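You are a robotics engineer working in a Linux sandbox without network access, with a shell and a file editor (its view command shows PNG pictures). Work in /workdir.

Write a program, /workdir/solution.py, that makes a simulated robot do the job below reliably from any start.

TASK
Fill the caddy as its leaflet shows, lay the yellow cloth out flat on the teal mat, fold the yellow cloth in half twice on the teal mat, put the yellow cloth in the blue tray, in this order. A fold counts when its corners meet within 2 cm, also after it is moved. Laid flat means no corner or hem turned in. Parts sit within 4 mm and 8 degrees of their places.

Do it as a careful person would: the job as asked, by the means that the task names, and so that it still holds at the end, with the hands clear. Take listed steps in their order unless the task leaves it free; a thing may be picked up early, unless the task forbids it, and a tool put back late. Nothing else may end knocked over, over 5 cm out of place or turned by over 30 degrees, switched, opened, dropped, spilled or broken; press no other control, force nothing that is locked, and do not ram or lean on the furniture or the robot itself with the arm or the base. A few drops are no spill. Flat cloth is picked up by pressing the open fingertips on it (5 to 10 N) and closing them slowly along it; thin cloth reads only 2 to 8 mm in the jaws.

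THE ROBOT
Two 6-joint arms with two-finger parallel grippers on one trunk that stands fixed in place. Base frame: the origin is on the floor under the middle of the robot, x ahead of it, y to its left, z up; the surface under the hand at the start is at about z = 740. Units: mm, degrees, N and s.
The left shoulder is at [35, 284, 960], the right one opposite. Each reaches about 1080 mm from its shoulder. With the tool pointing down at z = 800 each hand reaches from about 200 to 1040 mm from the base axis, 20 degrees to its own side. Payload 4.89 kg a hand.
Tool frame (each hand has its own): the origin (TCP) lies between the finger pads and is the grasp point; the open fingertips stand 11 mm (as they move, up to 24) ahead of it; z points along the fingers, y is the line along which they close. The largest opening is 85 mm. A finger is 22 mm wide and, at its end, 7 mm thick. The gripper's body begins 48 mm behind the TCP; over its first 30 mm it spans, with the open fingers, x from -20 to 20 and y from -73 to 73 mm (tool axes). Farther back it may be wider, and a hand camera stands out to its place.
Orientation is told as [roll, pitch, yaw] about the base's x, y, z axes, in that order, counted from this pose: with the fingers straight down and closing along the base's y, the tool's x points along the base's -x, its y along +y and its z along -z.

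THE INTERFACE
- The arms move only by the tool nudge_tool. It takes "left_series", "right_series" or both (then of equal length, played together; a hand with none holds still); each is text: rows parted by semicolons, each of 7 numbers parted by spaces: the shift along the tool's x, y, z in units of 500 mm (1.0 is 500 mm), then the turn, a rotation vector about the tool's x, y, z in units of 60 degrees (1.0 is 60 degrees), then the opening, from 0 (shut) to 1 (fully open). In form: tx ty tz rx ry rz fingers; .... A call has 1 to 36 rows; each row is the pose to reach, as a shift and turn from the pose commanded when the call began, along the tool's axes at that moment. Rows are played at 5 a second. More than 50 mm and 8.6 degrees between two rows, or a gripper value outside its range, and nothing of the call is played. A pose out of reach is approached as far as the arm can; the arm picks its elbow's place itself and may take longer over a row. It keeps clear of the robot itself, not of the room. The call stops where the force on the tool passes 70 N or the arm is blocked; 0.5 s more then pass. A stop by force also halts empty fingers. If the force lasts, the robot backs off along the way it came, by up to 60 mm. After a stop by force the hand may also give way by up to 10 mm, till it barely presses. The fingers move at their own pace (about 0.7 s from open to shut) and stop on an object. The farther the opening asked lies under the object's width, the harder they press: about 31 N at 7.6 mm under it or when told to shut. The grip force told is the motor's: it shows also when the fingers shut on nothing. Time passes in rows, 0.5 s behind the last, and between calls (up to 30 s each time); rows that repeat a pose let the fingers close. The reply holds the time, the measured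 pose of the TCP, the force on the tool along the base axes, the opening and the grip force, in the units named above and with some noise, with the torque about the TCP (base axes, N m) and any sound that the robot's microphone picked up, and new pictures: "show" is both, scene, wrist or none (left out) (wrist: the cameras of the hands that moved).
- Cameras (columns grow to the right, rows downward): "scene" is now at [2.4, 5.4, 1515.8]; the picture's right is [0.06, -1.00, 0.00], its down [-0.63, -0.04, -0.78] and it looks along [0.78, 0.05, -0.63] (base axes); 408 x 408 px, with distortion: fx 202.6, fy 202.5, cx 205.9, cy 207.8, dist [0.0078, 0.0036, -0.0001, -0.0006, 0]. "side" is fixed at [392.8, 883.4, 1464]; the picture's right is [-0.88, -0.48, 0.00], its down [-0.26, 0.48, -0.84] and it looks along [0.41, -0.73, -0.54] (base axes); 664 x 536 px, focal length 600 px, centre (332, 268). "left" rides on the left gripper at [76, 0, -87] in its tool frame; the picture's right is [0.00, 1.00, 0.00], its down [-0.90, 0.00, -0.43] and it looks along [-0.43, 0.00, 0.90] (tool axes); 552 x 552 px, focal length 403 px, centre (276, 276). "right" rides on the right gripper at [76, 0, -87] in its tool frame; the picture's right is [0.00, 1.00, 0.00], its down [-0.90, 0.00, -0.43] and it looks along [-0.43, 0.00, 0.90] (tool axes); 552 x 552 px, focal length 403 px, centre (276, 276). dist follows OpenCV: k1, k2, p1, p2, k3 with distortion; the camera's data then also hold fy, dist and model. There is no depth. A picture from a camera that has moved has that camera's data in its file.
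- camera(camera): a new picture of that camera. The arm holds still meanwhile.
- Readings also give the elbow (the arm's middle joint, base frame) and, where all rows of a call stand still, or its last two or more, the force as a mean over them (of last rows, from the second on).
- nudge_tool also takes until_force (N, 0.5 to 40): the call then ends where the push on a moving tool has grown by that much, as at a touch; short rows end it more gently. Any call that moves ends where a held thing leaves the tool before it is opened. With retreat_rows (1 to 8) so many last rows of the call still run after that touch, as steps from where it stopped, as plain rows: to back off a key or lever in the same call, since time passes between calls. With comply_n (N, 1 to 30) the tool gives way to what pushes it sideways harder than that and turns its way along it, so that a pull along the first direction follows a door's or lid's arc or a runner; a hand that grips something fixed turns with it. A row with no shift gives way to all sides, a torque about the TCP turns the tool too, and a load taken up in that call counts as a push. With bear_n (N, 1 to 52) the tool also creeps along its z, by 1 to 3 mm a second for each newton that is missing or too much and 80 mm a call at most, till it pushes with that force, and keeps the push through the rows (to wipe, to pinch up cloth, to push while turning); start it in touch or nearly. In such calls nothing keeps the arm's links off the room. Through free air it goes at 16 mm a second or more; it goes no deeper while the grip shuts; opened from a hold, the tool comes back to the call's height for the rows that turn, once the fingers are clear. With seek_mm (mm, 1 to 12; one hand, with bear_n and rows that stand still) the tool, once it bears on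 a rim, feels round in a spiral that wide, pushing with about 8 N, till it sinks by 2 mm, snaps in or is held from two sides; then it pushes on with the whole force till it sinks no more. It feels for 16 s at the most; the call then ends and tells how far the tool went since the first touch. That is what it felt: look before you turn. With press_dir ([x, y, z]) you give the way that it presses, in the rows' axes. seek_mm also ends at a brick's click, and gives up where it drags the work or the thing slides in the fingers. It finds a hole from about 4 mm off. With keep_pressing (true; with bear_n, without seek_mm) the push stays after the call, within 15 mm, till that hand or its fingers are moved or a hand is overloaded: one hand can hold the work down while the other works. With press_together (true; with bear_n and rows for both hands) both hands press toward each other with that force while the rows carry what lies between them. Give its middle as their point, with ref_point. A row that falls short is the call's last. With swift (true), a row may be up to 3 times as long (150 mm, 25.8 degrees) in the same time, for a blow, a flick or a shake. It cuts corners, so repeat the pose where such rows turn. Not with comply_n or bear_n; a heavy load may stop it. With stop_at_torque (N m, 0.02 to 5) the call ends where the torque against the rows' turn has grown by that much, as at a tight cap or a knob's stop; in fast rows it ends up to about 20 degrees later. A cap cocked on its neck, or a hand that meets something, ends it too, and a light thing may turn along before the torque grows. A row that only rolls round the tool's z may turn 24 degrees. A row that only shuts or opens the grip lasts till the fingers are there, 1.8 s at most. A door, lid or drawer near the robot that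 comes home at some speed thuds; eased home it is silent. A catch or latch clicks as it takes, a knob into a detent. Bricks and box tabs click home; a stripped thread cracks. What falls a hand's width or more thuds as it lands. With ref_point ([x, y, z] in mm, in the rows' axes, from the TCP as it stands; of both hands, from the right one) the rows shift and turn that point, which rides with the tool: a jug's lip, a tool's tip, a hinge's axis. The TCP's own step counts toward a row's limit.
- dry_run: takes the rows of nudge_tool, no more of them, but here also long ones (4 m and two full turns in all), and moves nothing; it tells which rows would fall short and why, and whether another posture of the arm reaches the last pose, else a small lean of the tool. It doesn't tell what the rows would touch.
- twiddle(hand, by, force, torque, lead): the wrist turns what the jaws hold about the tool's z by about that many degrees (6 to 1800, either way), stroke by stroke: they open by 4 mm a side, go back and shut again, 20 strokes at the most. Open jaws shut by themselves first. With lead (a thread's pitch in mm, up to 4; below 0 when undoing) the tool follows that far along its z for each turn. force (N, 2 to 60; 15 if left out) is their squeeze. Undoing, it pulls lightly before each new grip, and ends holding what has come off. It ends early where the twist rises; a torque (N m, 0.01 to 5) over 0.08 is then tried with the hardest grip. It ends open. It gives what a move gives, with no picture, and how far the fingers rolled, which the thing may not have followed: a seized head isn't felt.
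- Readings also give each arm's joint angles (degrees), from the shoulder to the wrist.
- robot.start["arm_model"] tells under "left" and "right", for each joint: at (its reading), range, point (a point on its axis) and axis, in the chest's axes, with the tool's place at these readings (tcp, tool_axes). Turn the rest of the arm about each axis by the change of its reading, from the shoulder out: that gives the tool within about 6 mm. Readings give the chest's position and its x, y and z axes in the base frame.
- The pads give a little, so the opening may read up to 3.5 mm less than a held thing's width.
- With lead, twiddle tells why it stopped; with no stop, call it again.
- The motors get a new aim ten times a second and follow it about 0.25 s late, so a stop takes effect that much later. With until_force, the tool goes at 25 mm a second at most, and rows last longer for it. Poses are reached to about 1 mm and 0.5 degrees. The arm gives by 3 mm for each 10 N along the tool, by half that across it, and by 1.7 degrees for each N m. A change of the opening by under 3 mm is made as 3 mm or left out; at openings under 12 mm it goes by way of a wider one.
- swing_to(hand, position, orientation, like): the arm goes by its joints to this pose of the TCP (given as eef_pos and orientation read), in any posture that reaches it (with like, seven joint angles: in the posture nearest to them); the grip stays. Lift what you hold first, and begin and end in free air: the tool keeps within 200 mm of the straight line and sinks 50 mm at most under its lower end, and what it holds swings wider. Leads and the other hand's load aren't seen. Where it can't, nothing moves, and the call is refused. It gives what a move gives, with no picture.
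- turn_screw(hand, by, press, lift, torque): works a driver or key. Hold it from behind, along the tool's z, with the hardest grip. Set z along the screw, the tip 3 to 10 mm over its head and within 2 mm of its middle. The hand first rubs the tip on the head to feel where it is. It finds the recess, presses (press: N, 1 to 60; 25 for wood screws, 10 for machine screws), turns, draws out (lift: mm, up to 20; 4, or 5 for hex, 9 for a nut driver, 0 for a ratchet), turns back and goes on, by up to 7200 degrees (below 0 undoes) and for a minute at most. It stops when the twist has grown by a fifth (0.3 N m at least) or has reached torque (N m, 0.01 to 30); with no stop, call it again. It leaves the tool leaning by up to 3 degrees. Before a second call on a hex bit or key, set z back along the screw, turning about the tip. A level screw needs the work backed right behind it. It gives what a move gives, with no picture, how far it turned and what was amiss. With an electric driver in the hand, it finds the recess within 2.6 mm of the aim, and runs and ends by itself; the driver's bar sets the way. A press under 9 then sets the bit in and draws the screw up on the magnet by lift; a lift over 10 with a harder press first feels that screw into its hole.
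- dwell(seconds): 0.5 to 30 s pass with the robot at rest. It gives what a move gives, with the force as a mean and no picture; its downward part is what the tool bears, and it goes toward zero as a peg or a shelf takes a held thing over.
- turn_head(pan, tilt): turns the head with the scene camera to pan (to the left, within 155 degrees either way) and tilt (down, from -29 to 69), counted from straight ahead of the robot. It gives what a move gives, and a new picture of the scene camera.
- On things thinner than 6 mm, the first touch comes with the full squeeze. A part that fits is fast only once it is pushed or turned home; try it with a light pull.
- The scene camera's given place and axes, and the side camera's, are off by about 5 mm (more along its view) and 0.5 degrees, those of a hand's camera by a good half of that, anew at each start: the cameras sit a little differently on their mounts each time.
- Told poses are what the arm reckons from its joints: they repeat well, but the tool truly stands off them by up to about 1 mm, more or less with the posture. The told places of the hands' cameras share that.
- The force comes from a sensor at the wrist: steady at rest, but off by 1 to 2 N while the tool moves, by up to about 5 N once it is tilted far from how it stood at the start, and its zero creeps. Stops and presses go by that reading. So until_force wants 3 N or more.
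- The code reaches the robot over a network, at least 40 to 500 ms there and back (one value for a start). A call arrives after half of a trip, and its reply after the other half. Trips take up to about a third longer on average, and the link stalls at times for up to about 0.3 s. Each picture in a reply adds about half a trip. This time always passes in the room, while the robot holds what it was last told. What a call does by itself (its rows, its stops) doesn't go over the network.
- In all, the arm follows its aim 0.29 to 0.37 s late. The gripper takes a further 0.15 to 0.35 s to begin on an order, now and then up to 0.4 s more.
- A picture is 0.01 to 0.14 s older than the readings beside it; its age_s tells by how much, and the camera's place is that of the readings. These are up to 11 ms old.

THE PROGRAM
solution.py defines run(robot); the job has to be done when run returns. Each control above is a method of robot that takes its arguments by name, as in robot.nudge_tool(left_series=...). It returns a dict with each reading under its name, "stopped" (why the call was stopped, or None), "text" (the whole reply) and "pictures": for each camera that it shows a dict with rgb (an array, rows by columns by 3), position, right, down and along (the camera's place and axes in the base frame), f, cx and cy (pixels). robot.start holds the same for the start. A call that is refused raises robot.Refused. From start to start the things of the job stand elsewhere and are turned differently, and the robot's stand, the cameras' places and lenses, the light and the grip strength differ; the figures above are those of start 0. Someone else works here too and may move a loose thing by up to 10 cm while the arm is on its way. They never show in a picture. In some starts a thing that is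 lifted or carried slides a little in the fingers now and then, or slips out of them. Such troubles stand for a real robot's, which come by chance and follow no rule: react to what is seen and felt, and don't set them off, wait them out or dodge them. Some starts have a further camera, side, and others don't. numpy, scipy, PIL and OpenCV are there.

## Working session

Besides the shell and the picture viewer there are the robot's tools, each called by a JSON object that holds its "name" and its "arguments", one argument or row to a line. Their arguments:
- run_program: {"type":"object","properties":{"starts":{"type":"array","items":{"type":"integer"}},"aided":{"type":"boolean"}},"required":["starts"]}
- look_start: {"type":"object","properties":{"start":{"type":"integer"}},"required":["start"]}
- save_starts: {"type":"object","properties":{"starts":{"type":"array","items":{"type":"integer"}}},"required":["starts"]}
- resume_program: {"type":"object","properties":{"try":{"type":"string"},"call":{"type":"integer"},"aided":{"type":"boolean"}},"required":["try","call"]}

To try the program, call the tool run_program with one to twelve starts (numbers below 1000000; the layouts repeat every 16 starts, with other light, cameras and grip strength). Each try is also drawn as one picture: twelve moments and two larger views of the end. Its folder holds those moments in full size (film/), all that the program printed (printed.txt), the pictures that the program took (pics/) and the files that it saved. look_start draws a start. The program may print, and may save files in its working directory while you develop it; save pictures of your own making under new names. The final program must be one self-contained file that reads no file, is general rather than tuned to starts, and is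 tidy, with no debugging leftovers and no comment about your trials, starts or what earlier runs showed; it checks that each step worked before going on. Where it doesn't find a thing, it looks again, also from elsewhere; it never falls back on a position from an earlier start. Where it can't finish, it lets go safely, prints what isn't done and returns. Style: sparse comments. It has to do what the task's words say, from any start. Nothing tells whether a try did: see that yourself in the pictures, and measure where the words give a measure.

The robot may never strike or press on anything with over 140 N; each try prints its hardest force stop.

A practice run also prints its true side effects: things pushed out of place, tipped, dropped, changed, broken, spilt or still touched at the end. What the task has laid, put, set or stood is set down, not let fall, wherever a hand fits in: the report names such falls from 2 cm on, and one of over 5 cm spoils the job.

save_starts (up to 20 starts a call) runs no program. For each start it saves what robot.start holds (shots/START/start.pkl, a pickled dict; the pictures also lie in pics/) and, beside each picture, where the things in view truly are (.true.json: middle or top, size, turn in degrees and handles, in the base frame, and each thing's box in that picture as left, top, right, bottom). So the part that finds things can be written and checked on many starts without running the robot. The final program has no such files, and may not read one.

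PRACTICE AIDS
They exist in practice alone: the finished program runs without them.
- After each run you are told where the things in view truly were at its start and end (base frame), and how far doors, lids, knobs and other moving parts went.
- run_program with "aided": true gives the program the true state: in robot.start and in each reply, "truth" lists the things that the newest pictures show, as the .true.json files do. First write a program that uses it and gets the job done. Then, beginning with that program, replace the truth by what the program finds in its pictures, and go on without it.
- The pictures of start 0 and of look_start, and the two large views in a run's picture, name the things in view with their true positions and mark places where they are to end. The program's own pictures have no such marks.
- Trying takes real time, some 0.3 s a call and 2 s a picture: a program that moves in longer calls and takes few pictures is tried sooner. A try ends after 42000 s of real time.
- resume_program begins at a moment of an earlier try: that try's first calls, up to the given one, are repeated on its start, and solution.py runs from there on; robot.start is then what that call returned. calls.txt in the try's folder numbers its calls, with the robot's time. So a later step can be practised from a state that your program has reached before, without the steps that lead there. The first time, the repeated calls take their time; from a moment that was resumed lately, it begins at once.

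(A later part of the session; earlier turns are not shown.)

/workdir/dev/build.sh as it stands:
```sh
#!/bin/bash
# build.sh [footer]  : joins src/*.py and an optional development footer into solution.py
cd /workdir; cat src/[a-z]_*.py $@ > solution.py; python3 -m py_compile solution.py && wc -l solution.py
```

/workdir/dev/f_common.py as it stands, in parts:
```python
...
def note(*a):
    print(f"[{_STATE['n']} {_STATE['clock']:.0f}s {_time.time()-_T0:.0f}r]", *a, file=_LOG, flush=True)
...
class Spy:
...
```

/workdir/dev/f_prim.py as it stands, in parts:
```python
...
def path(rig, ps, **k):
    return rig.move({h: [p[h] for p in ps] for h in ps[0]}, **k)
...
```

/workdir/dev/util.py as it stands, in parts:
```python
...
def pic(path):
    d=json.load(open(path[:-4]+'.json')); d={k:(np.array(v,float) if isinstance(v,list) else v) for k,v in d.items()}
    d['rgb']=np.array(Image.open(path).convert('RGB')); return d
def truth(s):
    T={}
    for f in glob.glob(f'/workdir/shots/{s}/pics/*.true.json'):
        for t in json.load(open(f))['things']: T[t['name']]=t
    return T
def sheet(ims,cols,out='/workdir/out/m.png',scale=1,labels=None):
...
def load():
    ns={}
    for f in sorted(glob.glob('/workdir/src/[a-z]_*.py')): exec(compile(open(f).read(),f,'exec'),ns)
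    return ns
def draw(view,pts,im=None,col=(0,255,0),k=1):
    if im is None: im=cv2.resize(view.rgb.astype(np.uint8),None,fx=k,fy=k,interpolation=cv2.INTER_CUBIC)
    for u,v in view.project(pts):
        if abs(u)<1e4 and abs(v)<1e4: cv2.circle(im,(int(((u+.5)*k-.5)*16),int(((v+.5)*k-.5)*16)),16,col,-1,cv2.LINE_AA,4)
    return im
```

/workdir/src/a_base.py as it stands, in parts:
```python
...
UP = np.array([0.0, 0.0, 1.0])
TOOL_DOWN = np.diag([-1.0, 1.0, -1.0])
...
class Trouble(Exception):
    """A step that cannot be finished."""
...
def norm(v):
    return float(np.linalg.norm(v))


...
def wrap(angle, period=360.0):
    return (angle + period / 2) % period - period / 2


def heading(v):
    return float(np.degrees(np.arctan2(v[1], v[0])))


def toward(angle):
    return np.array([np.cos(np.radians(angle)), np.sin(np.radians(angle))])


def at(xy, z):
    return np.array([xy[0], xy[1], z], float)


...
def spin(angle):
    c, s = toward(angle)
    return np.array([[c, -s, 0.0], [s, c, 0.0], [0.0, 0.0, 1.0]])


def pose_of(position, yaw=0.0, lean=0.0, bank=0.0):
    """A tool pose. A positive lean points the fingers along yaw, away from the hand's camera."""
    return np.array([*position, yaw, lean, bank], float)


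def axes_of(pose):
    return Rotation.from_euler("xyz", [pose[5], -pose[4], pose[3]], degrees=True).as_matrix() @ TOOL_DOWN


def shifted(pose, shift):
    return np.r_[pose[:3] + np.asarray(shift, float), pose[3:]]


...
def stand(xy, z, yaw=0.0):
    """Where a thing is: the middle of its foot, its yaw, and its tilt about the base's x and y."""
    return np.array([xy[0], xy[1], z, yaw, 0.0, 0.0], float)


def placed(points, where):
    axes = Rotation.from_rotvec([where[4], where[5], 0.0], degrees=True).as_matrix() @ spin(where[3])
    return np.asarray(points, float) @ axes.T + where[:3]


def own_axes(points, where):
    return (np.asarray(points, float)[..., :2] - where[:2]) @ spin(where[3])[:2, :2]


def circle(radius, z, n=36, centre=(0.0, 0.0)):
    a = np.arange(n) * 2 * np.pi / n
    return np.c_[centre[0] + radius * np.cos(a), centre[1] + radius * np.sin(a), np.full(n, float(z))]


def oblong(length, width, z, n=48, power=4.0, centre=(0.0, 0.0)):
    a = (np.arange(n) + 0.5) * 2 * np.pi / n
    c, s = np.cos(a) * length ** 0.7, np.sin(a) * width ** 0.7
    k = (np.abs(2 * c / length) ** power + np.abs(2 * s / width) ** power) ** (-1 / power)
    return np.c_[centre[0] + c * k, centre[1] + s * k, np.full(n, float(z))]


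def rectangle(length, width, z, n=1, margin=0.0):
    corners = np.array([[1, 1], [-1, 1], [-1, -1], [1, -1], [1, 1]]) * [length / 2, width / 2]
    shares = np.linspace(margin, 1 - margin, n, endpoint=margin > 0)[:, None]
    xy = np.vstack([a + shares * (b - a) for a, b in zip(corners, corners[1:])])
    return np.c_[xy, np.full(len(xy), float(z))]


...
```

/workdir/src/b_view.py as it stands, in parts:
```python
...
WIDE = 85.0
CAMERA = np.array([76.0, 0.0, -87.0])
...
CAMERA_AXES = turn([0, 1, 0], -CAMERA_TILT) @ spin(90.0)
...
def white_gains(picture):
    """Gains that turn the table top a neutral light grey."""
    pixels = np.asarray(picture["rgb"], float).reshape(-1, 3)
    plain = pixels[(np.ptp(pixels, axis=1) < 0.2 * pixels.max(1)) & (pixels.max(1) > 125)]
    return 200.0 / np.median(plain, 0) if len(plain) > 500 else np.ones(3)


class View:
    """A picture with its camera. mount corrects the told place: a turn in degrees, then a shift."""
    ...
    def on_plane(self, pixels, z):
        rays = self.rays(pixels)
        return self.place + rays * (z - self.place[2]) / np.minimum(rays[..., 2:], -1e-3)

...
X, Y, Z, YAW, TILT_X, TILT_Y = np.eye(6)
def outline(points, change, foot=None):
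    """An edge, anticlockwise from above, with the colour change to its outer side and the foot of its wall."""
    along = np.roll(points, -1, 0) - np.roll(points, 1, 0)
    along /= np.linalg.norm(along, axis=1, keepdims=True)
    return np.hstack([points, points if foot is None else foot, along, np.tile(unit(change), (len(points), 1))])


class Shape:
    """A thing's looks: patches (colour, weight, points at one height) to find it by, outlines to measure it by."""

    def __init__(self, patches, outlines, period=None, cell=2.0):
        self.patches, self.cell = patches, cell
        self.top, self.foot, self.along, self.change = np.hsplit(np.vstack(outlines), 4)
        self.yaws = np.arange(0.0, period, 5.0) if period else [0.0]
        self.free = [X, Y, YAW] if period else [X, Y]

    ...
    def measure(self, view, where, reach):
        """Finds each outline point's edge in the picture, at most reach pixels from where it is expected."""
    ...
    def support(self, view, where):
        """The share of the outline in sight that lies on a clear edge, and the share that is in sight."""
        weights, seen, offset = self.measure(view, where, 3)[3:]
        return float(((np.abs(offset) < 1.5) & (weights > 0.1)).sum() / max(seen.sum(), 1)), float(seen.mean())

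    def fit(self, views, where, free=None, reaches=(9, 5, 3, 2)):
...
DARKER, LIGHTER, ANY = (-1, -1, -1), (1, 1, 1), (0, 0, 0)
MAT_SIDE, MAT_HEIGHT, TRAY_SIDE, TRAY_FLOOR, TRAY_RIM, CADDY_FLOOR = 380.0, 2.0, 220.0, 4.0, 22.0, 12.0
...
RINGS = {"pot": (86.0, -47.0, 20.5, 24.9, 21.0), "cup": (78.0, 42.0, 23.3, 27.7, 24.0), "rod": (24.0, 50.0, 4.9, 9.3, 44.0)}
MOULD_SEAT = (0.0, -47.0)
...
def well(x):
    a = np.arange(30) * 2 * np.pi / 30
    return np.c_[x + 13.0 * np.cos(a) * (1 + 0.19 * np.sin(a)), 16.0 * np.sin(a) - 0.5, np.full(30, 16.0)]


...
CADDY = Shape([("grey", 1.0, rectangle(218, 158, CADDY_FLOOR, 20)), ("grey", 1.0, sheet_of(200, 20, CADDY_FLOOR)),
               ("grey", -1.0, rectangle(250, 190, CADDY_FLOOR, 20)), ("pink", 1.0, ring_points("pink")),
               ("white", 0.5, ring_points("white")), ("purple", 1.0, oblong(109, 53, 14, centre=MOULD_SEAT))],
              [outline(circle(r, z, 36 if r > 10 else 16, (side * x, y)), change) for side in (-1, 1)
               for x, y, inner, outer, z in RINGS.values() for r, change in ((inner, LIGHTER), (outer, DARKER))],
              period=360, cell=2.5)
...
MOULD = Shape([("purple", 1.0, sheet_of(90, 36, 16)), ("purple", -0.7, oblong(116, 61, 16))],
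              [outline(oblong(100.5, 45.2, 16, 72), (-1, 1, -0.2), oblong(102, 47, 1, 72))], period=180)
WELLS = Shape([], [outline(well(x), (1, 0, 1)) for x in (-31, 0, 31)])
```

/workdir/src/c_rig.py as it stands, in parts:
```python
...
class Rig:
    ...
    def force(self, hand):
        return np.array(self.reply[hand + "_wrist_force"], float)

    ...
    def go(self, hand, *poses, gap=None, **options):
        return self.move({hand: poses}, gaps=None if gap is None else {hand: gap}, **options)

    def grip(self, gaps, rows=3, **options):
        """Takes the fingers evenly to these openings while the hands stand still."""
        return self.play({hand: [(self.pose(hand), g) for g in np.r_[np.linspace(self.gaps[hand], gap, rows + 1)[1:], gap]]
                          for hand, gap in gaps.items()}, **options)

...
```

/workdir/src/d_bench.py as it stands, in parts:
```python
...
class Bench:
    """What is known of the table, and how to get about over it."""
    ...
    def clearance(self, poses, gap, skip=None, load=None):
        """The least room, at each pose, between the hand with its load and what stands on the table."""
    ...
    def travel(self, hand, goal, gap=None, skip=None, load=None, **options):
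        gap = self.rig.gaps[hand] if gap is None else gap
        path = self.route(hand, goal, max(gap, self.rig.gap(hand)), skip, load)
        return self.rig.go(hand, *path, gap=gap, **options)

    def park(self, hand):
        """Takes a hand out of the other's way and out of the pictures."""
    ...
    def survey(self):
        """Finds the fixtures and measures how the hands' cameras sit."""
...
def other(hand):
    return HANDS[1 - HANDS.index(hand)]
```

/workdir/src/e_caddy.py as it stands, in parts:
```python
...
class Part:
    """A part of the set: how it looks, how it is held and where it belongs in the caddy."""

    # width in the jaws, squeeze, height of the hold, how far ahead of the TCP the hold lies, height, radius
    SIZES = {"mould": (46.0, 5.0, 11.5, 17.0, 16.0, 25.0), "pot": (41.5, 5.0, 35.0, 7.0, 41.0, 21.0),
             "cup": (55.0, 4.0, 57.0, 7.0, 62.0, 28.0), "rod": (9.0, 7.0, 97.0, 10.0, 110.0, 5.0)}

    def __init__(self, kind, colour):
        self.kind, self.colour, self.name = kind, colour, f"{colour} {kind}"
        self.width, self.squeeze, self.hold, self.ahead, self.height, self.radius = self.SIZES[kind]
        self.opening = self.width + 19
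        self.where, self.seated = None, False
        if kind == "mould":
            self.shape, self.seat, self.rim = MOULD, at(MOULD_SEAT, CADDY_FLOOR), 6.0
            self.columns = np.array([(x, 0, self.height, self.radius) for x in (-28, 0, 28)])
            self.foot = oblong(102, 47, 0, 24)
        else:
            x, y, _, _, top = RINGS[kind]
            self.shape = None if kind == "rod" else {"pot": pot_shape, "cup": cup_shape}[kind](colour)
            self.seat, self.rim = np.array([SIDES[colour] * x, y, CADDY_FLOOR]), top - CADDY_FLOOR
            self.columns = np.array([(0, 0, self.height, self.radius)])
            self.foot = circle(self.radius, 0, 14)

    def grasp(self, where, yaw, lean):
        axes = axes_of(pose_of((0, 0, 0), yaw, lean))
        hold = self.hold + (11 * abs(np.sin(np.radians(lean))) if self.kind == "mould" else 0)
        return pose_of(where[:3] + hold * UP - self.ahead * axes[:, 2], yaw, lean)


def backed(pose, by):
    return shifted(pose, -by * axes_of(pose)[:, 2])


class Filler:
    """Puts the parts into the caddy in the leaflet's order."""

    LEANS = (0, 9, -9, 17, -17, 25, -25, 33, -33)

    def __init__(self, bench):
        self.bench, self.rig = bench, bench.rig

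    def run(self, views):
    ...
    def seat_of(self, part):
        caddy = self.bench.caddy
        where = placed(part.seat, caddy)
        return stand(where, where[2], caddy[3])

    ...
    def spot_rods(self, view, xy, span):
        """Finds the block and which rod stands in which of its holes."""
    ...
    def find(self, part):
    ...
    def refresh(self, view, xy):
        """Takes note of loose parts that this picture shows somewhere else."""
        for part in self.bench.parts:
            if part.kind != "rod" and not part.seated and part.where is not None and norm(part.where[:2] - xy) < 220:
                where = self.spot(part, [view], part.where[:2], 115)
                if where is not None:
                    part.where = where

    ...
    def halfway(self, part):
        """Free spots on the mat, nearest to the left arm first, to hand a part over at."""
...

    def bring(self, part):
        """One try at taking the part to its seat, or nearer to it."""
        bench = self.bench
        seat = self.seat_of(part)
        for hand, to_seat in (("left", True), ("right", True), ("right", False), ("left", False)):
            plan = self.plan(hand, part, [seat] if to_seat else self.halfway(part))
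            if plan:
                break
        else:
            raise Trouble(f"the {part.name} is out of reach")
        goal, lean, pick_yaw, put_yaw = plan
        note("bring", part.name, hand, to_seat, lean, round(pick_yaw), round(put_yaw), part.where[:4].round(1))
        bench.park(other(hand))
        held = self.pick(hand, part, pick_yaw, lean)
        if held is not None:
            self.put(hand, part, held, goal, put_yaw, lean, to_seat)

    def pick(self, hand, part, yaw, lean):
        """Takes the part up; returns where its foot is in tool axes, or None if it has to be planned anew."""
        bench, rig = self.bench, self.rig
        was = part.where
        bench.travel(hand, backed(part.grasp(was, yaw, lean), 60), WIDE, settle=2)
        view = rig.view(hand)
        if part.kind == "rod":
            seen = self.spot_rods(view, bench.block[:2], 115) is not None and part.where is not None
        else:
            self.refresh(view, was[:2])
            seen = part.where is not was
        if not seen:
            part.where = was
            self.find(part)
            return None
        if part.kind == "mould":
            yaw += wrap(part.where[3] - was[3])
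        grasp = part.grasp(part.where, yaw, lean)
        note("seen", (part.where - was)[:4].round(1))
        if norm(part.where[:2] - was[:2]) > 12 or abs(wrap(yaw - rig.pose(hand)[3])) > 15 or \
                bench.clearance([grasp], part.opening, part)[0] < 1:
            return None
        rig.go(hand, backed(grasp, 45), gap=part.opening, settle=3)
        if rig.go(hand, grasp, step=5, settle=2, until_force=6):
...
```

View /workdir/out/m.png

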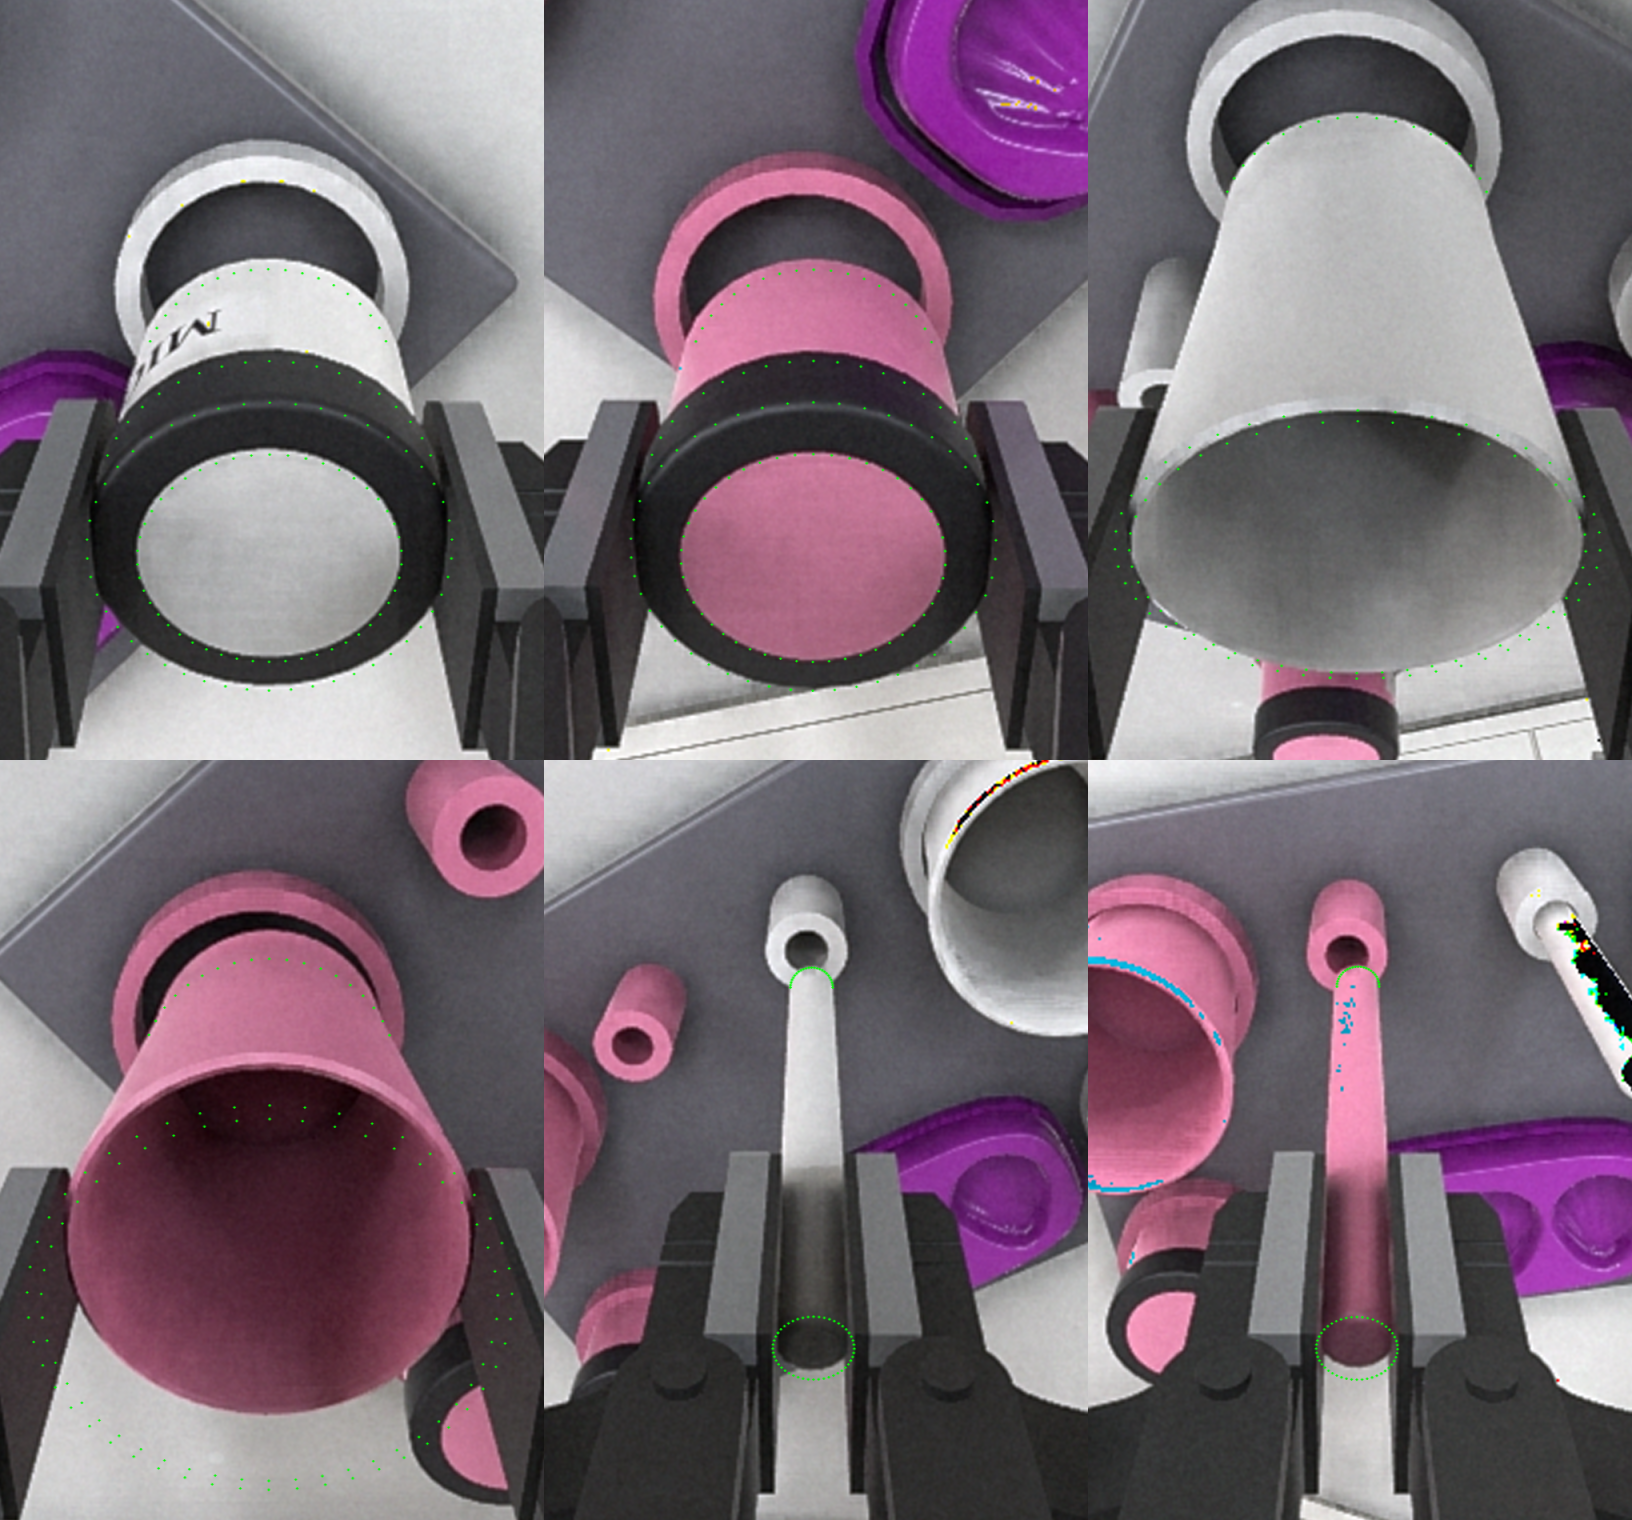

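```bash
cd /workdir; python3 - <<'E'
import json
names={33:'three-well mould',47:'white mica pot',61:'pink mica pot',75:'white silicone cup',89:'pink silicone cup',103:'white stirring rod',117:'pink stirring rod'}
for l in open('/workdir/runs/005_start0/truth.jsonl'):
    r=json.loads(l)
    if r['n'] in names:
        t=[t for t in r['truth'] if t['name']==names[r['n']]][0]; print(r['n'],last['left_eef_pos'],last['left_orientation'],last['left_finger_gap'],last['left_gripper_force'],t)
    if 'left_eef_pos' in r: last=r
    if 84<=r['n']<=89: print('   ',r['n'],r.get('left_eef_pos'),r.get('left_finger_gap'),r.get('left_gripper_force'),r['say'])
E
cat runs/005_start0/printed.txt | tail -20
```

```text
33 [909.6, 443.1, 799.5] [-0.1, 0.1, -54.9] 45.9 20.5 {'name': 'three-well mould', 'centre': [910.0, 442.0, 779.0], 'size': [102.0, 47.0, 16.0], 'yaw': 125.0, 'tilt': 0, 'foot_top_z': [771.0, 787.0]}
47 [863.1, 512.0, 822.4] [0.2, -0.1, -15.3] 42.2 17.4 {'name': 'white mica pot', 'centre': [862.0, 512.0, 801.0], 'size': [42.0, 42.0, 41.0], 'yaw': -19.0, 'tilt': 0, 'foot_top_z': [780.0, 822.0]}
61 [960.2, 371.5, 819.4] [-0.2, 0.1, -15.0] 42.2 17.0 {'name': 'pink mica pot', 'centre': [959.0, 372.0, 799.0], 'size': [42.0, 42.0, 41.0], 'yaw': 100.0, 'tilt': 0, 'foot_top_z': [778.0, 819.0]}
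75 [791.8, 456.0, 846.6] [0.0, -17.3, -24.8] 52.0 1.0 {'name': 'white silicone cup', 'centre': [793.0, 456.0, 814.0], 'size': [56.0, 55.0, 62.0], 'yaw': 78.0, 'tilt': 0, 'foot_top_z': [782.0, 845.0]}
    84 [654.7, -117.3, 850.4] 74.1 0.2 []
    85 [654.2, -117.9, 806.1] 74.1 0.2 []
    86 [654.4, -117.9, 805.3] 52.0 8.1 ['stopped in row 6 (left hand): the held thing left the tool; the commanded pose is now the measured one']
    87 [654.1, -118.1, 826.2] 51.7 2.0 ['stopped in row 4 (left hand): the held thing left the tool; the commanded pose is now the measured one']
    88 [882.3, 328.2, 845.3] 51.7 1.9 []
89 [882.3, 328.2, 845.3] [0.0, 0.2, -5.1] 51.7 1.9 {'name': 'pink silicone cup', 'centre': [881.0, 328.0, 801.0], 'size': [56.0, 55.0, 62.0], 'yaw': -74.0, 'tilt': 1, 'foot_top_z': [770.0, 833.0]}
    89 None None None []
103 [818.1, 406.4, 907.6] [0.2, 0.1, 5.2] 8.8 22.2 {'name': 'white stirring rod', 'centre': [817.0, 406.0, 856.0], 'size': [9.0, 9.0, 110.0], 'yaw': -1.0, 'tilt': 0, 'foot_top_z': [801.0, 911.0]}
117 [844.7, 367.3, 909.1] [-0.2, -0.1, 25.1] 8.8 23.2 {'name': 'pink stirring rod', 'centre': [844.0, 367.0, 858.0], 'size': [9.0, 9.0, 110.0], 'yaw': 29.0, 'tilt': 0, 'foot_top_z': [803.0, 913.0]}
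```

```bash
cd /workdir; cat > dev/t_held.py <<'E'
import sys; sys.path.insert(0,'/workdir/dev')
from util import *
globals().update(load())
np.set_printoptions(suppress=True, precision=2, linewidth=200)
M=np.array([-0.2, -0.3, -0.07, -0.24, 0.37, 1.72])
d='/workdir/runs/005_start0/pics/'
g=white_gains(pic(d+'000_left.png'))
def tool(v):
    A=v.told_axes@CAMERA_AXES.T; p=v.told_place-A@CAMERA
    b,pp,w=Rotation.from_matrix(A@TOOL_DOWN.T).as_euler('xyz',degrees=True)
    return pose_of(p,w,-pp,b)
def near(rows, half, about=180):
    return rows[np.abs(wrap(np.degrees(np.arctan2(rows[:,1],rows[:,0]))-about))<=half]
def own(v,w,r,z,ch,half,about=180,reach=7):
    S=Shape([],[near(outline(circle(r,z,72),ch),half,about)])
    m=S.measure(v,w,reach); P=v.on_plane(m[1],w[2]+z); q=own_axes(P,w)[m[3]>.2]
    return q
def circ(q):
    x=least_squares(lambda x:np.linalg.norm(q-x[:2],axis=1)-x[2],[0,0,20],loss='cauchy',f_scale=.2).x; return x
for n,kind,col,gap,dz in ((62,'pot','white',42.2,0),(80,'pot','pink',42.2,0),(97,'cup','white',52,-.5),(114,'cup','pink',52,-11.3)):
    v=View(pic(d+f'{n:03d}_left.png'),g,M,None); t=tool(v); P=Part(kind,col)
    w=t[:3]+P.ahead*axes_of(t)[:,2]-P.hold*UP; w=stand(w,w[2]+dz,t[3])
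    if kind=='pot':
        c=circ(own(v,w,15.1,41,DARKER,180)); print(n,'disc',c); w[:3]=placed([*c[:2],0],w)
        for r,z,ch,h,a in((21,30,LIGHTER,60,180),(21,29,LIGHTER,60,180),(20,0,DARKER,50,180),(20.5,41,ANY,40,0)):
            q=own(v,w,r,z,ch,h,a); print('  ',z,circ(q),np.linalg.norm(q,axis=1)[::3])
    else:
        q=own(v,w,22,0,DARKER,50); c=circ(q); print(n,'foot',c,np.linalg.norm(q,axis=1)[::3])
        for r,z,ch,h,a in((26.5,62,LIGHTER,60,180),(27.8,62,ANY,60,0)):
            q=own(v,w,r,z,ch,h,a,9); print('  ',z,circ(q),q[::4].T)
E
python3 dev/t_held.py
```

```text
62 disc [-0.77 -0.11 15.02]
   30 [-0.17  0.02 20.99] [21.1  21.17 21.15 21.14 21.16 21.18 21.1  21.09]
   29 [ 0.58  0.02 21.2 ] [20.8  20.83 20.64 20.56 20.62 20.76 20.72 20.77]
   0 [ 0.77  0.25 20.39] [20.07 19.85 19.67 19.66 19.57 19.56 19.64]
   41 [-0.24  0.17 20.  ] [19.77 19.83 19.91 19.64 19.61 19.72]
80 disc [-0.29 -0.08 15.1 ]
   30 [-0.12  0.02 21.27] [21.57 21.35 21.35 21.47 21.35 21.37 21.4  21.37]
   29 [ 0.36 -0.01 21.25] [20.97 20.95 20.89 20.97 20.84 20.9  20.92 21.09]
   0 [ 0.24 -0.03 20.36] [20.11 20.09 20.17 20.15 20.05 20.17 20.18]
   41 [-1.44  0.13 21.18] [20.21 19.73 20.04 19.89 19.86 20.75]
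97 foot [-1.18 -0.21 20.95] [21.42 21.79 21.89 22.15 22.07 22.11 21.96]
   62 [-3.25 -0.07 23.95] [[-14.15 -21.69 -26.13 -27.15 -24.46 -18.37]
 [ 21.17  15.2    6.89  -2.33 -11.25 -18.62]]
   62 [ 1.98 -0.14 25.16] [[ 27.15  25.35  19.98  11.82  19.91  25.39]
 [ -0.     9.41  17.5   23.05 -17.48  -9.41]]
114 foot [-3.06  0.06 19.97] [21.85 22.38 22.73 23.05 23.01 22.6  22.17]
   62 [-2.78 -0.13 24.22] [[-14.65 -21.6  -25.44 -27.   -24.26 -18.47]
 [ 21.09  15.15   6.83  -2.35 -11.28 -18.54]]
   62 [ 1.28  0.14 25.  ] [[ 26.42  24.49  22.09  12.42  19.54  24.51]
 [  0.     9.13  18.28  22.6  -16.96  -9.13]]
```

```bash
cd /workdir; python3 - <<'E'
import re
p='src/a_base.py'; s=open(p).read()
s=s.replace('''def shifted(pose, shift):''','''def pose_with(position, axes):
    bank, pitch, yaw = Rotation.from_matrix(axes @ TOOL_DOWN).as_euler("xyz", degrees=True)
    return pose_of(position, yaw, -pitch, bank)


def shifted(pose, shift):''')
s=s.replace('''def placed(points, where):
    axes = Rotation.from_rotvec([where[4], where[5], 0.0], degrees=True).as_matrix() @ spin(where[3])
    return np.asarray(points, float) @ axes.T + where[:3]
''','''def tilt_of(where):
    return Rotation.from_rotvec([where[4], where[5], 0.0], degrees=True).as_matrix()


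def placed(points, where):
    return np.asarray(points, float) @ (tilt_of(where) @ spin(where[3])).T + where[:3]
''')
open(p,'w').write(s)
p='src/b_view.py'; s=open(p).read()
s=s.replace('''class Shape:''','''def facing(edge, angle, within):
    """The stretch of an edge that lies toward this angle from the thing's middle."""
    return edge[np.abs(wrap(np.degrees(np.arctan2(edge[:, 1], edge[:, 0])) - angle)) <= within]


class Shape:''')
s+='''PLATE = outline(rectangle(229, 169, CADDY_FLOOR - 0.5, 16, 0.06), LIGHTER, rectangle(229.5, 169.5, 0.5, 16, 0.06))


def held_shape(kind, gap):
    """A part as the hand's camera sees it from the part's -x side."""
    if kind == "mould":
        edges = [np.hstack([shape.top, shape.foot, shape.along, shape.change]) for shape in (MOULD, WELLS)]
    elif kind == "pot":
        edges = [outline(circle(15.1, 41, 40), DARKER), facing(outline(circle(21, 29.5, 60), LIGHTER), 180, 60),
                 facing(outline(circle(20, 0, 90), DARKER), 180, 50)]
    elif kind == "cup":
        squeezed = (1, min(1, gap / 55.6), 1)
        edges = [facing(outline(circle(26.3, 62, 90) * squeezed, LIGHTER), 180, 35),
                 facing(outline(circle(27.8, 62, 90) * squeezed, ANY), 0, 35),
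                 facing(outline(circle(21.6, 0, 120), DARKER), 180, 55)]
    else:
        side = np.outer(np.arange(2, 50, 4), UP)
        edges = [facing(outline(circle(4.3, 0, 36), DARKER), 180, 50), facing(outline(circle(4.3, 109, 36), ANY), 0, 40),
                 outline(side[::-1] + (0, 4.5, 0), ANY)[1:-1], outline(side - (0, 4.5, 0), ANY)[1:-1]]
    return Shape([], edges)


def ring_shape(kind):
    """The side of a ring that a part above it leaves in sight."""
    _, _, inner, outer, top = RINGS[kind]
    within, top = (180 if kind == "rod" else 70), top - CADDY_FLOOR
    return Shape([], [facing(outline(circle(inner, top, 72), LIGHTER), 180, within),
                      facing(outline(circle(outer, top, 72), DARKER), 180, within)])
'''
open(p,'w').write(s)
E
cat > dev/t_held.py <<'E'
import sys; sys.path.insert(0,'/workdir/dev')
from util import *
globals().update(load())
np.set_printoptions(suppress=True, precision=2, linewidth=200)
M=np.array([-0.2, -0.3, -0.07, -0.24, 0.37, 1.72])
d='/workdir/runs/005_start0/pics/'
g=white_gains(pic(d+'000_left.png'))
def tool(v):
    A=v.told_axes@CAMERA_AXES.T; return pose_with(v.told_place-A@CAMERA,A)
cad=stand((872,415.4),739.73,125.02)
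PL=Shape([],[PLATE])
for n in (6,9,11,15):
    v=View(pic(d+f'{n:03d}_left.png'),g,M,85); print(n,PL.fit([v],cad,[X,Y,YAW],(5,3,2))-cad,PL.support(v,cad), np.median(PL.measure(v,cad,4)[5]))
ims=[]
for n,kind,col,gap,dz in ((44,'mould','purple',45.9,0),(62,'pot','white',42.2,0),(80,'pot','pink',42.2,0),(97,'cup','white',52,0),(114,'cup','pink',52,-8),(130,'rod','white',8.8,0),(146,'rod','pink',8.8,0)):
    v=View(pic(d+f'{n:03d}_left.png'),g,M,gap); t=tool(v); P=Part(kind,col)
    w=t[:3]+P.ahead*axes_of(t)[:,2]-P.hold*UP; w=stand(w,w[2]+dz,t[3]); S=held_shape(kind,gap)
    tip=np.r_[0,0,0,0,toward(t[3]+90)]
    if kind=='mould': w=max(w,w+180*YAW,key=lambda w:S.support(v,S.fit([v],w))[0])
    for fr in ([X,Y,Z],[X,Y,Z,tip]):
        f=S.fit([v],w,fr+[YAW]*(kind=='mould'),(12,7,4,2)); print(n,kind,own_axes(f,w),(f-w)[2:4],f@tip,np.array(S.support(v,f)))
    im=draw(v,placed(S.top,f),k=2)
    c2=CADDY.fit([v],cad,reaches=(9,5,3,2)); c3=PL.fit([v],c2,[X,Y,YAW],(5,3,2)); cad=c2
    if kind!='mould':
        s=placed(P.seat,c2); s=stand(s,s[2],t[3]); R=ring_shape(kind); r=R.fit([v],s,reaches=(6,3,2)); print('    ring',own_axes(r,s),np.array(R.support(v,r)),'plate',own_axes(placed(P.seat,c3),s),np.array(PL.support(v,c3)))
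        im=draw(v,placed(R.top,r),im,(255,255,0),k=2)
    ims.append(im[250:1000,330:780])
sheet(ims,4,scale=.9)
E
python3 dev/t_held.py
```

```text
6 [-0.14 -0.33  0.   -0.04  0.    0.  ] (0.95, 0.9375) -0.7585718179283558
9 [ 0.12  0.04  0.   -0.01  0.    0.  ] (0.9672131147540983, 0.953125) -0.4250903159693319
11 [ 0.03 -0.44  0.    0.    0.    0.  ] (0.9137931034482759, 0.90625) -0.695473660181219
15 [-0.15  0.12  0.    0.02  0.    0.  ] (0.9682539682539683, 0.984375) -0.5450601971873645
44 mould [-2.06 -0.08] [-1.68 -0.5 ] 0.0 [0.63 0.88]
44 mould [-2.63  0.02] [-2.28 -0.37] -0.8372721775002516 [0.68 0.88]
62 pot [-0.36 -0.1 ] [-0.47  0.  ] 0.0 [1.   0.96]
62 pot [-0.23 -0.09] [-0.44  0.  ] -0.2621017270792947 [1.   0.96]
    ring [0.   0.04] [0.96 1.  ] plate [ 0.57 -1.29] [0.7  0.36]
80 pot [-0.52 -0.08] [0.21 0.  ] 0.0 [1.   0.96]
80 pot [-0.56 -0.07] [0.15 0.  ] 0.15227308602410194 [1.   0.96]
    ring [-0.04 -0.06] [1. 1.] plate [-1.11 -0.31] [0.79 0.38]
97 cup [-0.32 -0.2 ] [-0.73  0.  ] 0.0 [0.99 1.  ]
97 cup [-0.24 -0.15] [-0.67  0.  ] -0.3219592091013328 [0.99 1.  ]
    ring [0.05 0.01] [0.98 1.  ] plate [-0.69  0.71] [0.6  0.78]
114 cup [-0.66 -0.  ] [-4.07  0.  ] 0.0 [0.99 1.  ]
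114 cup [-1.09 -0.05] [-3.89  0.  ] 0.39507955191989785 [0.97 1.  ]
    ring [-0.02  0.01] [0.98 1.  ] plate [-0.02  0.82] [0.52 0.45]
130 rod [-0.5  -0.05] [0.2 0. ] 0.0 [1.   0.95]
130 rod [-1.09 -0.06] [1.99 0.  ] -0.6000868870867687 [0.97 0.95]
    ring [0.06 0.03] [0.86 1.  ] plate [0.83 0.25] [0.61 0.77]
146 rod [-0.3 -0.3] [-0.43  0.  ] 0.0 [1.   0.95]
146 rod [-1.52 -0.3 ] [3.08 0.  ] -1.125567056370659 [1.   0.95]
    ring [0.1  0.05] [0.81 1.  ] plate [1.03 0.52] [0.49 0.8 ]
```

```bash
cd /workdir; cat > dev/t_held2.py <<'E'
exec(open('/workdir/dev/t_held.py').read().split('cad=')[0])
v=View(pic(d+'044_left.png'),g,M,45.9); v.rgb=np.clip(v.rgb,0,255); t=tool(v); P=Part('mould','purple')
w=t[:3]+P.ahead*axes_of(t)[:,2]-P.hold*UP; w=stand(w,w[2],t[3]); S=held_shape('mould',45.9)
w=max(w,w+180*YAW,key=lambda w:S.support(v,S.fit([v],w))[0])
for sh in (S,MOULD,WELLS):
  for fr in ([X,Y,YAW],[X,Y,Z,YAW]):
    f=sh.fit([v],w,fr,(12,7,4,2)); print(own_axes(f,w),(f-w)[2:4],np.array(sh.support(v,f)))
f=S.fit([v],w,[X,Y,YAW],(12,7,4,2))
im=draw(v,placed(S.top,f),k=3); im=draw(v,placed(MOULD.foot,f),im,(255,255,0),k=3)
cad=CADDY.fit([v],stand((872,415.4),739.73,125.02))
im=draw(v,placed(oblong(104,49,18,72,centre=MOULD_SEAT),cad),im,(0,255,255),k=3)
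print(w[3]-t[3])
v2=View(pic(d+'035_left.png'),g,M,85); v2.rgb=np.clip(v2.rgb,0,255); w2=stand((823.3,-17.1),741.73,68.3)
for sh in (S,MOULD,WELLS):
    f=sh.fit([v2],w2,[X,Y,YAW],(12,7,4,2)); print(own_axes(f,w2),(f-w2)[2:4],np.array(sh.support(v2,f)))
im2=draw(v2,placed(S.top,f),k=3); im2=draw(v2,placed(MOULD.foot,f),im2,(255,255,0),k=3)
sheet([im[400:1500,500:1150],im2[300:1400,500:1150]],2)
E
python3 dev/t_held2.py
```

```text
[-0.6  -0.01] [ 0.   -0.78] [0.57 0.87]
[-2.06 -0.08] [-1.68 -0.5 ] [0.63 0.88]
[-0.32  1.02] [ 0.  -0.3] [0.57 0.71]
[-0.17  1.1 ] [ 0.32 -0.45] [0.58 0.72]
[-0.66  0.03] [ 0.   -0.87] [0.73 1.  ]
[-1.99 -0.08] [-1.67 -0.63] [0.78 1.  ]
180.0
[ 0.03 -0.05] [ 0.   -0.34] [0.84 1.  ]
[-0.05  0.02] [ 0.   -0.03] [0.89 1.  ]
[ 0.02 -0.12] [ 0.   -0.69] [0.77 1.  ]
```

View /workdir/out/m.png

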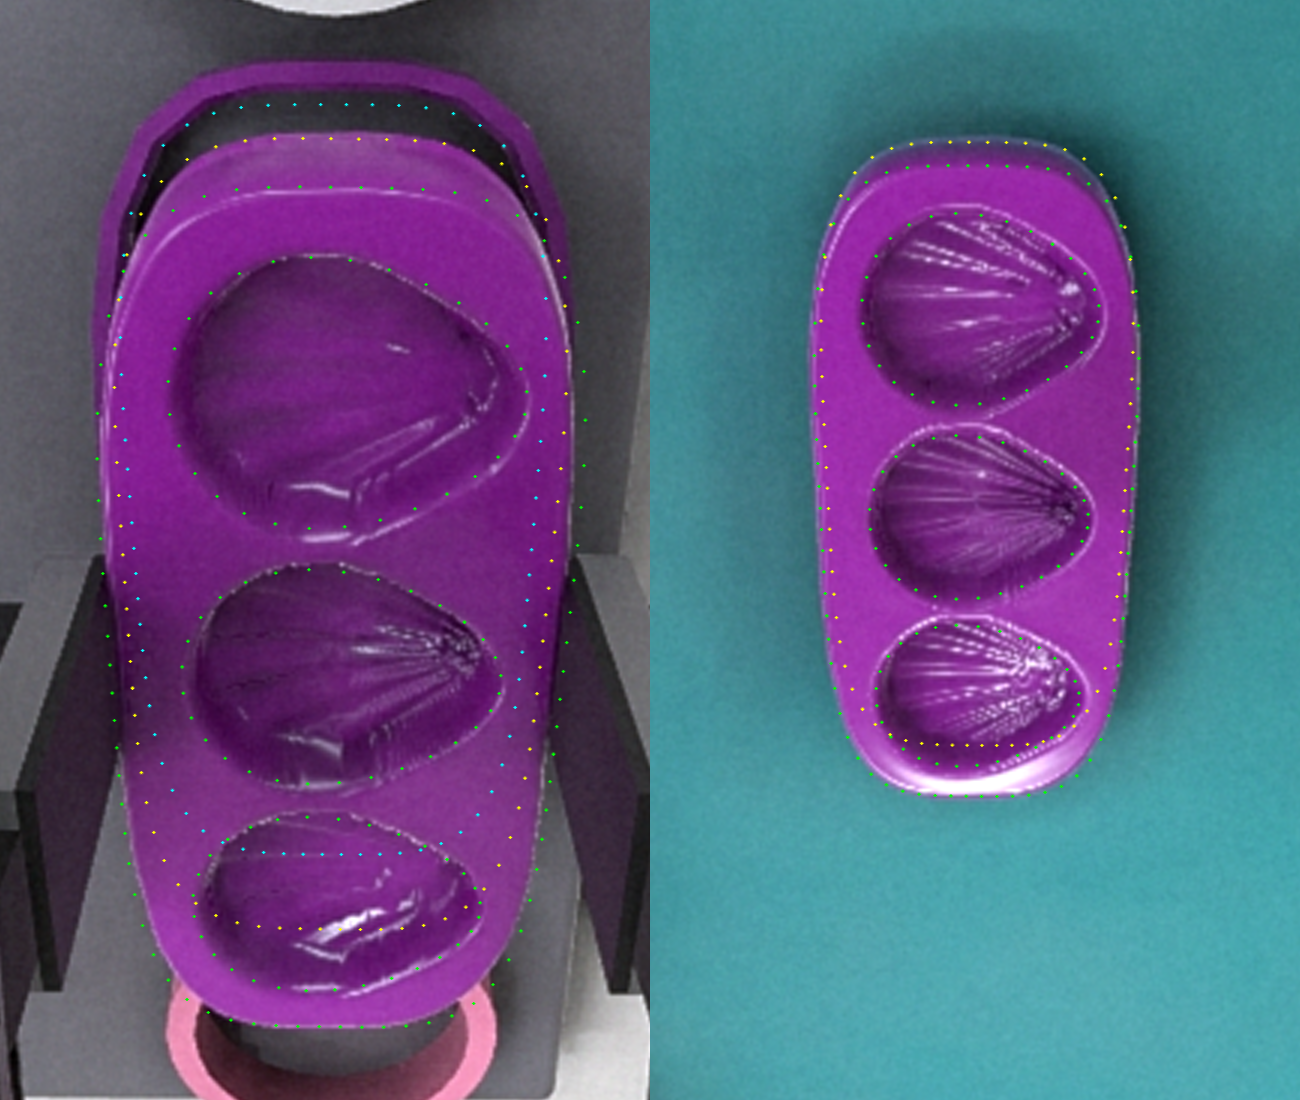

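```bash
cd /workdir; python3 - <<'E'
p='src/b_view.py'; s=open(p).read()
import re
s=re.sub(r'PLATE = .*\n','',s)
s=s.replace('''        edges = [np.hstack([shape.top, shape.foot, shape.along, shape.change]) for shape in (MOULD, WELLS)]
''','''        edges = [outline(well(x) - 1.2 * UP, (1, 0, 1)) for x in (-31, 0, 31)] + [
            facing(outline(oblong(102.6, 47, 0, 240), (-1, 0, -1)), end, 12) + np.r_[lift, lift, np.zeros(6)]
            for end, lift in ((0, 15 * UP), (180, 15 * UP))]
''')
s=s.replace('''        edges = [outline(well(x) - 1.2 * UP, (1, 0, 1)) for x in (-31, 0, 31)] + [
            facing(outline(oblong(102.6, 47, 0, 240), (-1, 0, -1)), end, 12) + np.r_[lift, lift, np.zeros(6)]
            for end, lift in ((0, 15 * UP), (180, 15 * UP))]
''','''        rim = outline(oblong(100.5, 45.2, 15, 240), ANY, oblong(102.6, 47, 0, 240))
        edges = [outline(well(x) - 1.2 * UP, (1, 0, 1)) for x in (-31, 0, 31)] + [facing(rim, a, 12) for a in (0, 180)]
''')
open(p,'w').write(s)
E
python3 dev/t_held2.py | head -2
python3 - <<'E'
p='/workdir/src/e_caddy.py'; s=open(p).read()
a=s.index('    def bring(self, part):')
s=s[:a]+'''    def bring(self, part):
        """One try at taking the part to its seat, or nearer to it."""
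        bench = self.bench
        seat = self.seat_of(part)
        for hand, to_seat in (("left", True), ("right", True), ("right", False), ("left", False)):
            plan = self.plan(hand, part, [seat] if to_seat else self.halfway(part))
            if plan:
                break
        else:
            raise Trouble(f"the {part.name} is out of reach")
        goal, lean, pick_yaw, put_yaw = plan
        note("bring", part.name, hand, to_seat, lean, round(pick_yaw), round(put_yaw), part.where[:4].round(1))
        bench.park(other(hand))
        hold = self.pick(hand, part, pick_yaw, lean)
        if hold is not None:
            self.put(hold, goal, put_yaw, to_seat)

    def pick(self, hand, part, yaw, lean):
        """Takes the part up; returns the hold, or None if it has to be planned anew."""
        bench, rig = self.bench, self.rig
        was = part.where
        bench.travel(hand, backed(part.grasp(was, yaw, lean), 60), WIDE, settle=2)
        view = rig.view(hand)
        if part.kind == "rod":
            seen = self.spot_rods(view, bench.block[:2], 115) is not None and part.where is not None
        else:
            self.refresh(view, was[:2])
            seen = part.where is not was
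        if not seen:
            part.where = was
            self.find(part)
            return None
        if part.kind == "mould":
            yaw += wrap(part.where[3] - was[3])
        grasp = part.grasp(part.where, yaw, lean)
        note("seen", (part.where - was)[:4].round(1))
        if norm(part.where[:2] - was[:2]) > 12 or abs(wrap(yaw - rig.pose(hand)[3])) > 15 or \\
                bench.clearance([grasp], part.opening, part)[0] < 1:
            return None
        rig.go(hand, backed(grasp, 45), gap=part.opening, settle=2)
        if rig.go(hand, grasp, step=5, settle=1, until_force=6):
            note("stopped", rig.reply["stopped"])
            rig.go(hand, backed(grasp, 60))
            return None
        rig.grip({hand: part.width - part.squeeze}, rows=3)
        here = rig.pose(hand)
        note("gripped", rig.gap(hand), rig.reply[hand + "_gripper_force"], rig.reply["stopped"])
        hold = Hold(rig, hand, part, part.where if part.kind == "mould" else stand(part.where, part.where[2], yaw))
        rig.go(hand, shifted(here, (40 if part.kind == "rod" else 22) * UP), step=10)
        note("lifted", rig.gap(hand), rig.reply[hand + "_gripper_force"], rig.reply["stopped"])
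        return hold

    def put(self, hold, goal, yaw, to_seat):
        """Carries the held part to the goal and sets it down there."""
        bench, rig, hand, part = self.bench, self.rig, hold.hand, hold.part
        rim = part.rim if to_seat else 0.0
        aside = at(toward(yaw) * 12 * (part.kind == "rod"), rim + 22)
        for attempt in range(5):
            stopped = bench.travel(hand, shifted(hold.pose_for(goal, yaw), aside), skip=part, load=hold.load(), step=24, settle=2)
            view = rig.view(hand)
            note("carried", stopped, rig.gap(hand), rig.reply[hand + "_gripper_force"])
            if not hold.check(view):
                note("LOST"); rig.view("scene")
                raise Trouble("lost")
            if to_seat:
                if not self.caddy_in(view, part, yaw):
                    note("CADDY MOVED"); rig.view("scene")
                    raise Trouble("moved")
                goal = self.seat_of(part)
            down = hold.pose_for(goal, yaw)
            rig.go(hand, shifted(down, (rim + 12) * UP), shifted(down, (rim + 4) * UP), step=10, settle=2)
            stopped = rig.go(hand, shifted(down, -3 * UP), step=3, until_force=4)
            left = rig.pose(hand)[2] - down[2]
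            note("down", bool(stopped), (rig.pose(hand) - down)[:3].round(1), rig.force(hand))
            if left < max(2.5, rim / 2):
                break
        rig.grip({hand: part.width + 12}, rows=1)
        rig.go(hand, backed(rig.pose(hand), 30), backed(rig.pose(hand), 60), step=15, settle=2)
        view = rig.view(hand)
        part.where, part.seated = goal, to_seat

    def caddy_in(self, view, part, yaw):
        """Measures the caddy anew; tells whether the picture shows the part's seat where it should be."""
        caddy = CADDY.fit([view], self.bench.caddy, reaches=(9, 5, 3, 2))
        seat = placed(part.seat, caddy)
        shape, where = (CADDY, caddy) if part.kind == "mould" else (ring_shape(part.kind), stand(seat, seat[2], yaw))
        note("caddy", (caddy - self.bench.caddy)[:4].round(2), np.round(shape.support(view, where), 2))
        if shape.support(view, where)[0] < 0.55:
            return False
        self.bench.caddy = caddy
        for seated in self.bench.parts:
            if seated.seated:
                seated.where = self.seat_of(seated)
        return True
'''
s=s.replace('''class Filler:''','''class Hold:
    """How a part sits in a hand."""

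    def __init__(self, rig, hand, part, where):
        self.rig, self.hand, self.part = rig, hand, part
        self.take(where)
        self.foot[1] = 0.0

    def take(self, where):
        pose = self.rig.pose(self.hand)
        self.foot = (where[:3] - pose[:3]) @ axes_of(pose)
        self.axes = axes_of(pose).T @ tilt_of(where) @ spin(where[3])

    def where(self):
        pose = self.rig.pose(self.hand)
        axes = axes_of(pose) @ self.axes
        tilt = np.degrees(np.cross(UP, axes[:, 2]))
        return np.r_[pose[:3] + axes_of(pose) @ self.foot, heading(axes[:, 0]), tilt[:2]]

    def pose_for(self, goal, yaw):
        """The tool pose that stands the part upright at the goal."""
        axes = spin(goal[3] if self.part.kind == "mould" else yaw) @ self.axes.T
        return pose_with(goal[:3] - axes @ self.foot, axes)

    def load(self):
        return np.vstack([self.part.foot + z * UP for z in (0, min(self.part.height, 30))]) @ self.axes.T + self.foot

    def check(self, view):
        """Measures where the part has slid to in the fingers; tells whether it is still there."""
        part, expected, yaw = self.part, self.where(), self.rig.pose(self.hand)[3]
        shape = held_shape(part.kind, self.rig.gap(self.hand))
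        ahead = np.r_[toward(yaw), 0, 0, 0, 0]
        swing = np.r_[0, 0, 0, 0, toward(yaw + 90)] - np.radians(part.hold) * ahead
        free = [X, Y, Z] + [YAW] * (part.kind == "mould")
        enough = 0.65 if part.kind == "mould" else 0.85
        best = (0.0, None)
        for tilt, drop, shift in itertools.product((0, 7, -7, 15, -15), (0, 7, 14), (0, 6, -6)):
            start = expected + tilt * swing - drop * Z + shift * ahead
            where = shape.fit([view], start, free + [swing], (12, 7, 4, 2))
            if norm(where[4:] - expected[4:]) < 2.5:
                where = shape.fit([view], np.r_[where[:4], expected[4:]], free, (7, 4, 2))
            support, seen = shape.support(view, where)
            if seen > 0.6 and abs(own_axes(where, expected)[1]) < 3:
                best = max(best, (support, where), key=lambda pair: pair[0])
            if best[0] > enough:
                break
        note("hold", round(best[0], 2), best[1] is not None and np.r_[own_axes(best[1], expected), (best[1] - expected)[2:]])
        if best[0] < enough - 0.2:
            return False
        self.take(best[1])
        return True


class Filler:''')
s=s.replace('"pot": (41.5, 5.0, 35.0, 7.0, 41.0, 21.0)','"pot": (41.5, 5.0, 32.0, 7.0, 41.0, 21.0)')
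s=s.replace('"cup": (55.0, 4.0, 57.0, 7.0, 62.0, 28.0), "rod": (9.0, 7.0, 97.0, 10.0, 110.0, 5.0)','"cup": (55.0, 8.0, 52.0, 7.0, 62.0, 28.0), "rod": (9.0, 7.0, 92.0, 10.0, 110.0, 5.0)')
open(p,'w').write(s)
E
cat > /workdir/dev/f_fill.py <<'E'
def run(robot):
    try:
        bench = Bench(Spy(robot))
        views = bench.survey()
        note(bench.rig.mounts, bench.mat, bench.caddy, bench.tray)
        Filler(bench).run(views)
        bench.park("left")
        note("DONE")
    except Exception:
        note(_tb.format_exc()); print(_tb.format_exc()[-300:])
E
cd /workdir; dev/build.sh dev/f_common.py dev/f_fill.py
```

```text
[-1.61 -0.06] [ 0.   -0.76] [0.69 1.  ]
[-0.45  0.04] [ 1.28 -0.87] [0.81 1.  ]
1097 solution.py
```

```bash
cd /workdir; sed -i 's/well(x) - 1.2 \* UP/well(x) - 0.5 * UP/' src/b_view.py; python3 dev/t_held2.py | head -2; dev/build.sh dev/f_common.py dev/f_fill.py
```

```text
[-0.76 -0.09] [ 0.   -0.73] [0.68 1.  ]
[-0.39  0.04] [ 1.28 -0.75] [0.75 1.  ]
1097 solution.py
```

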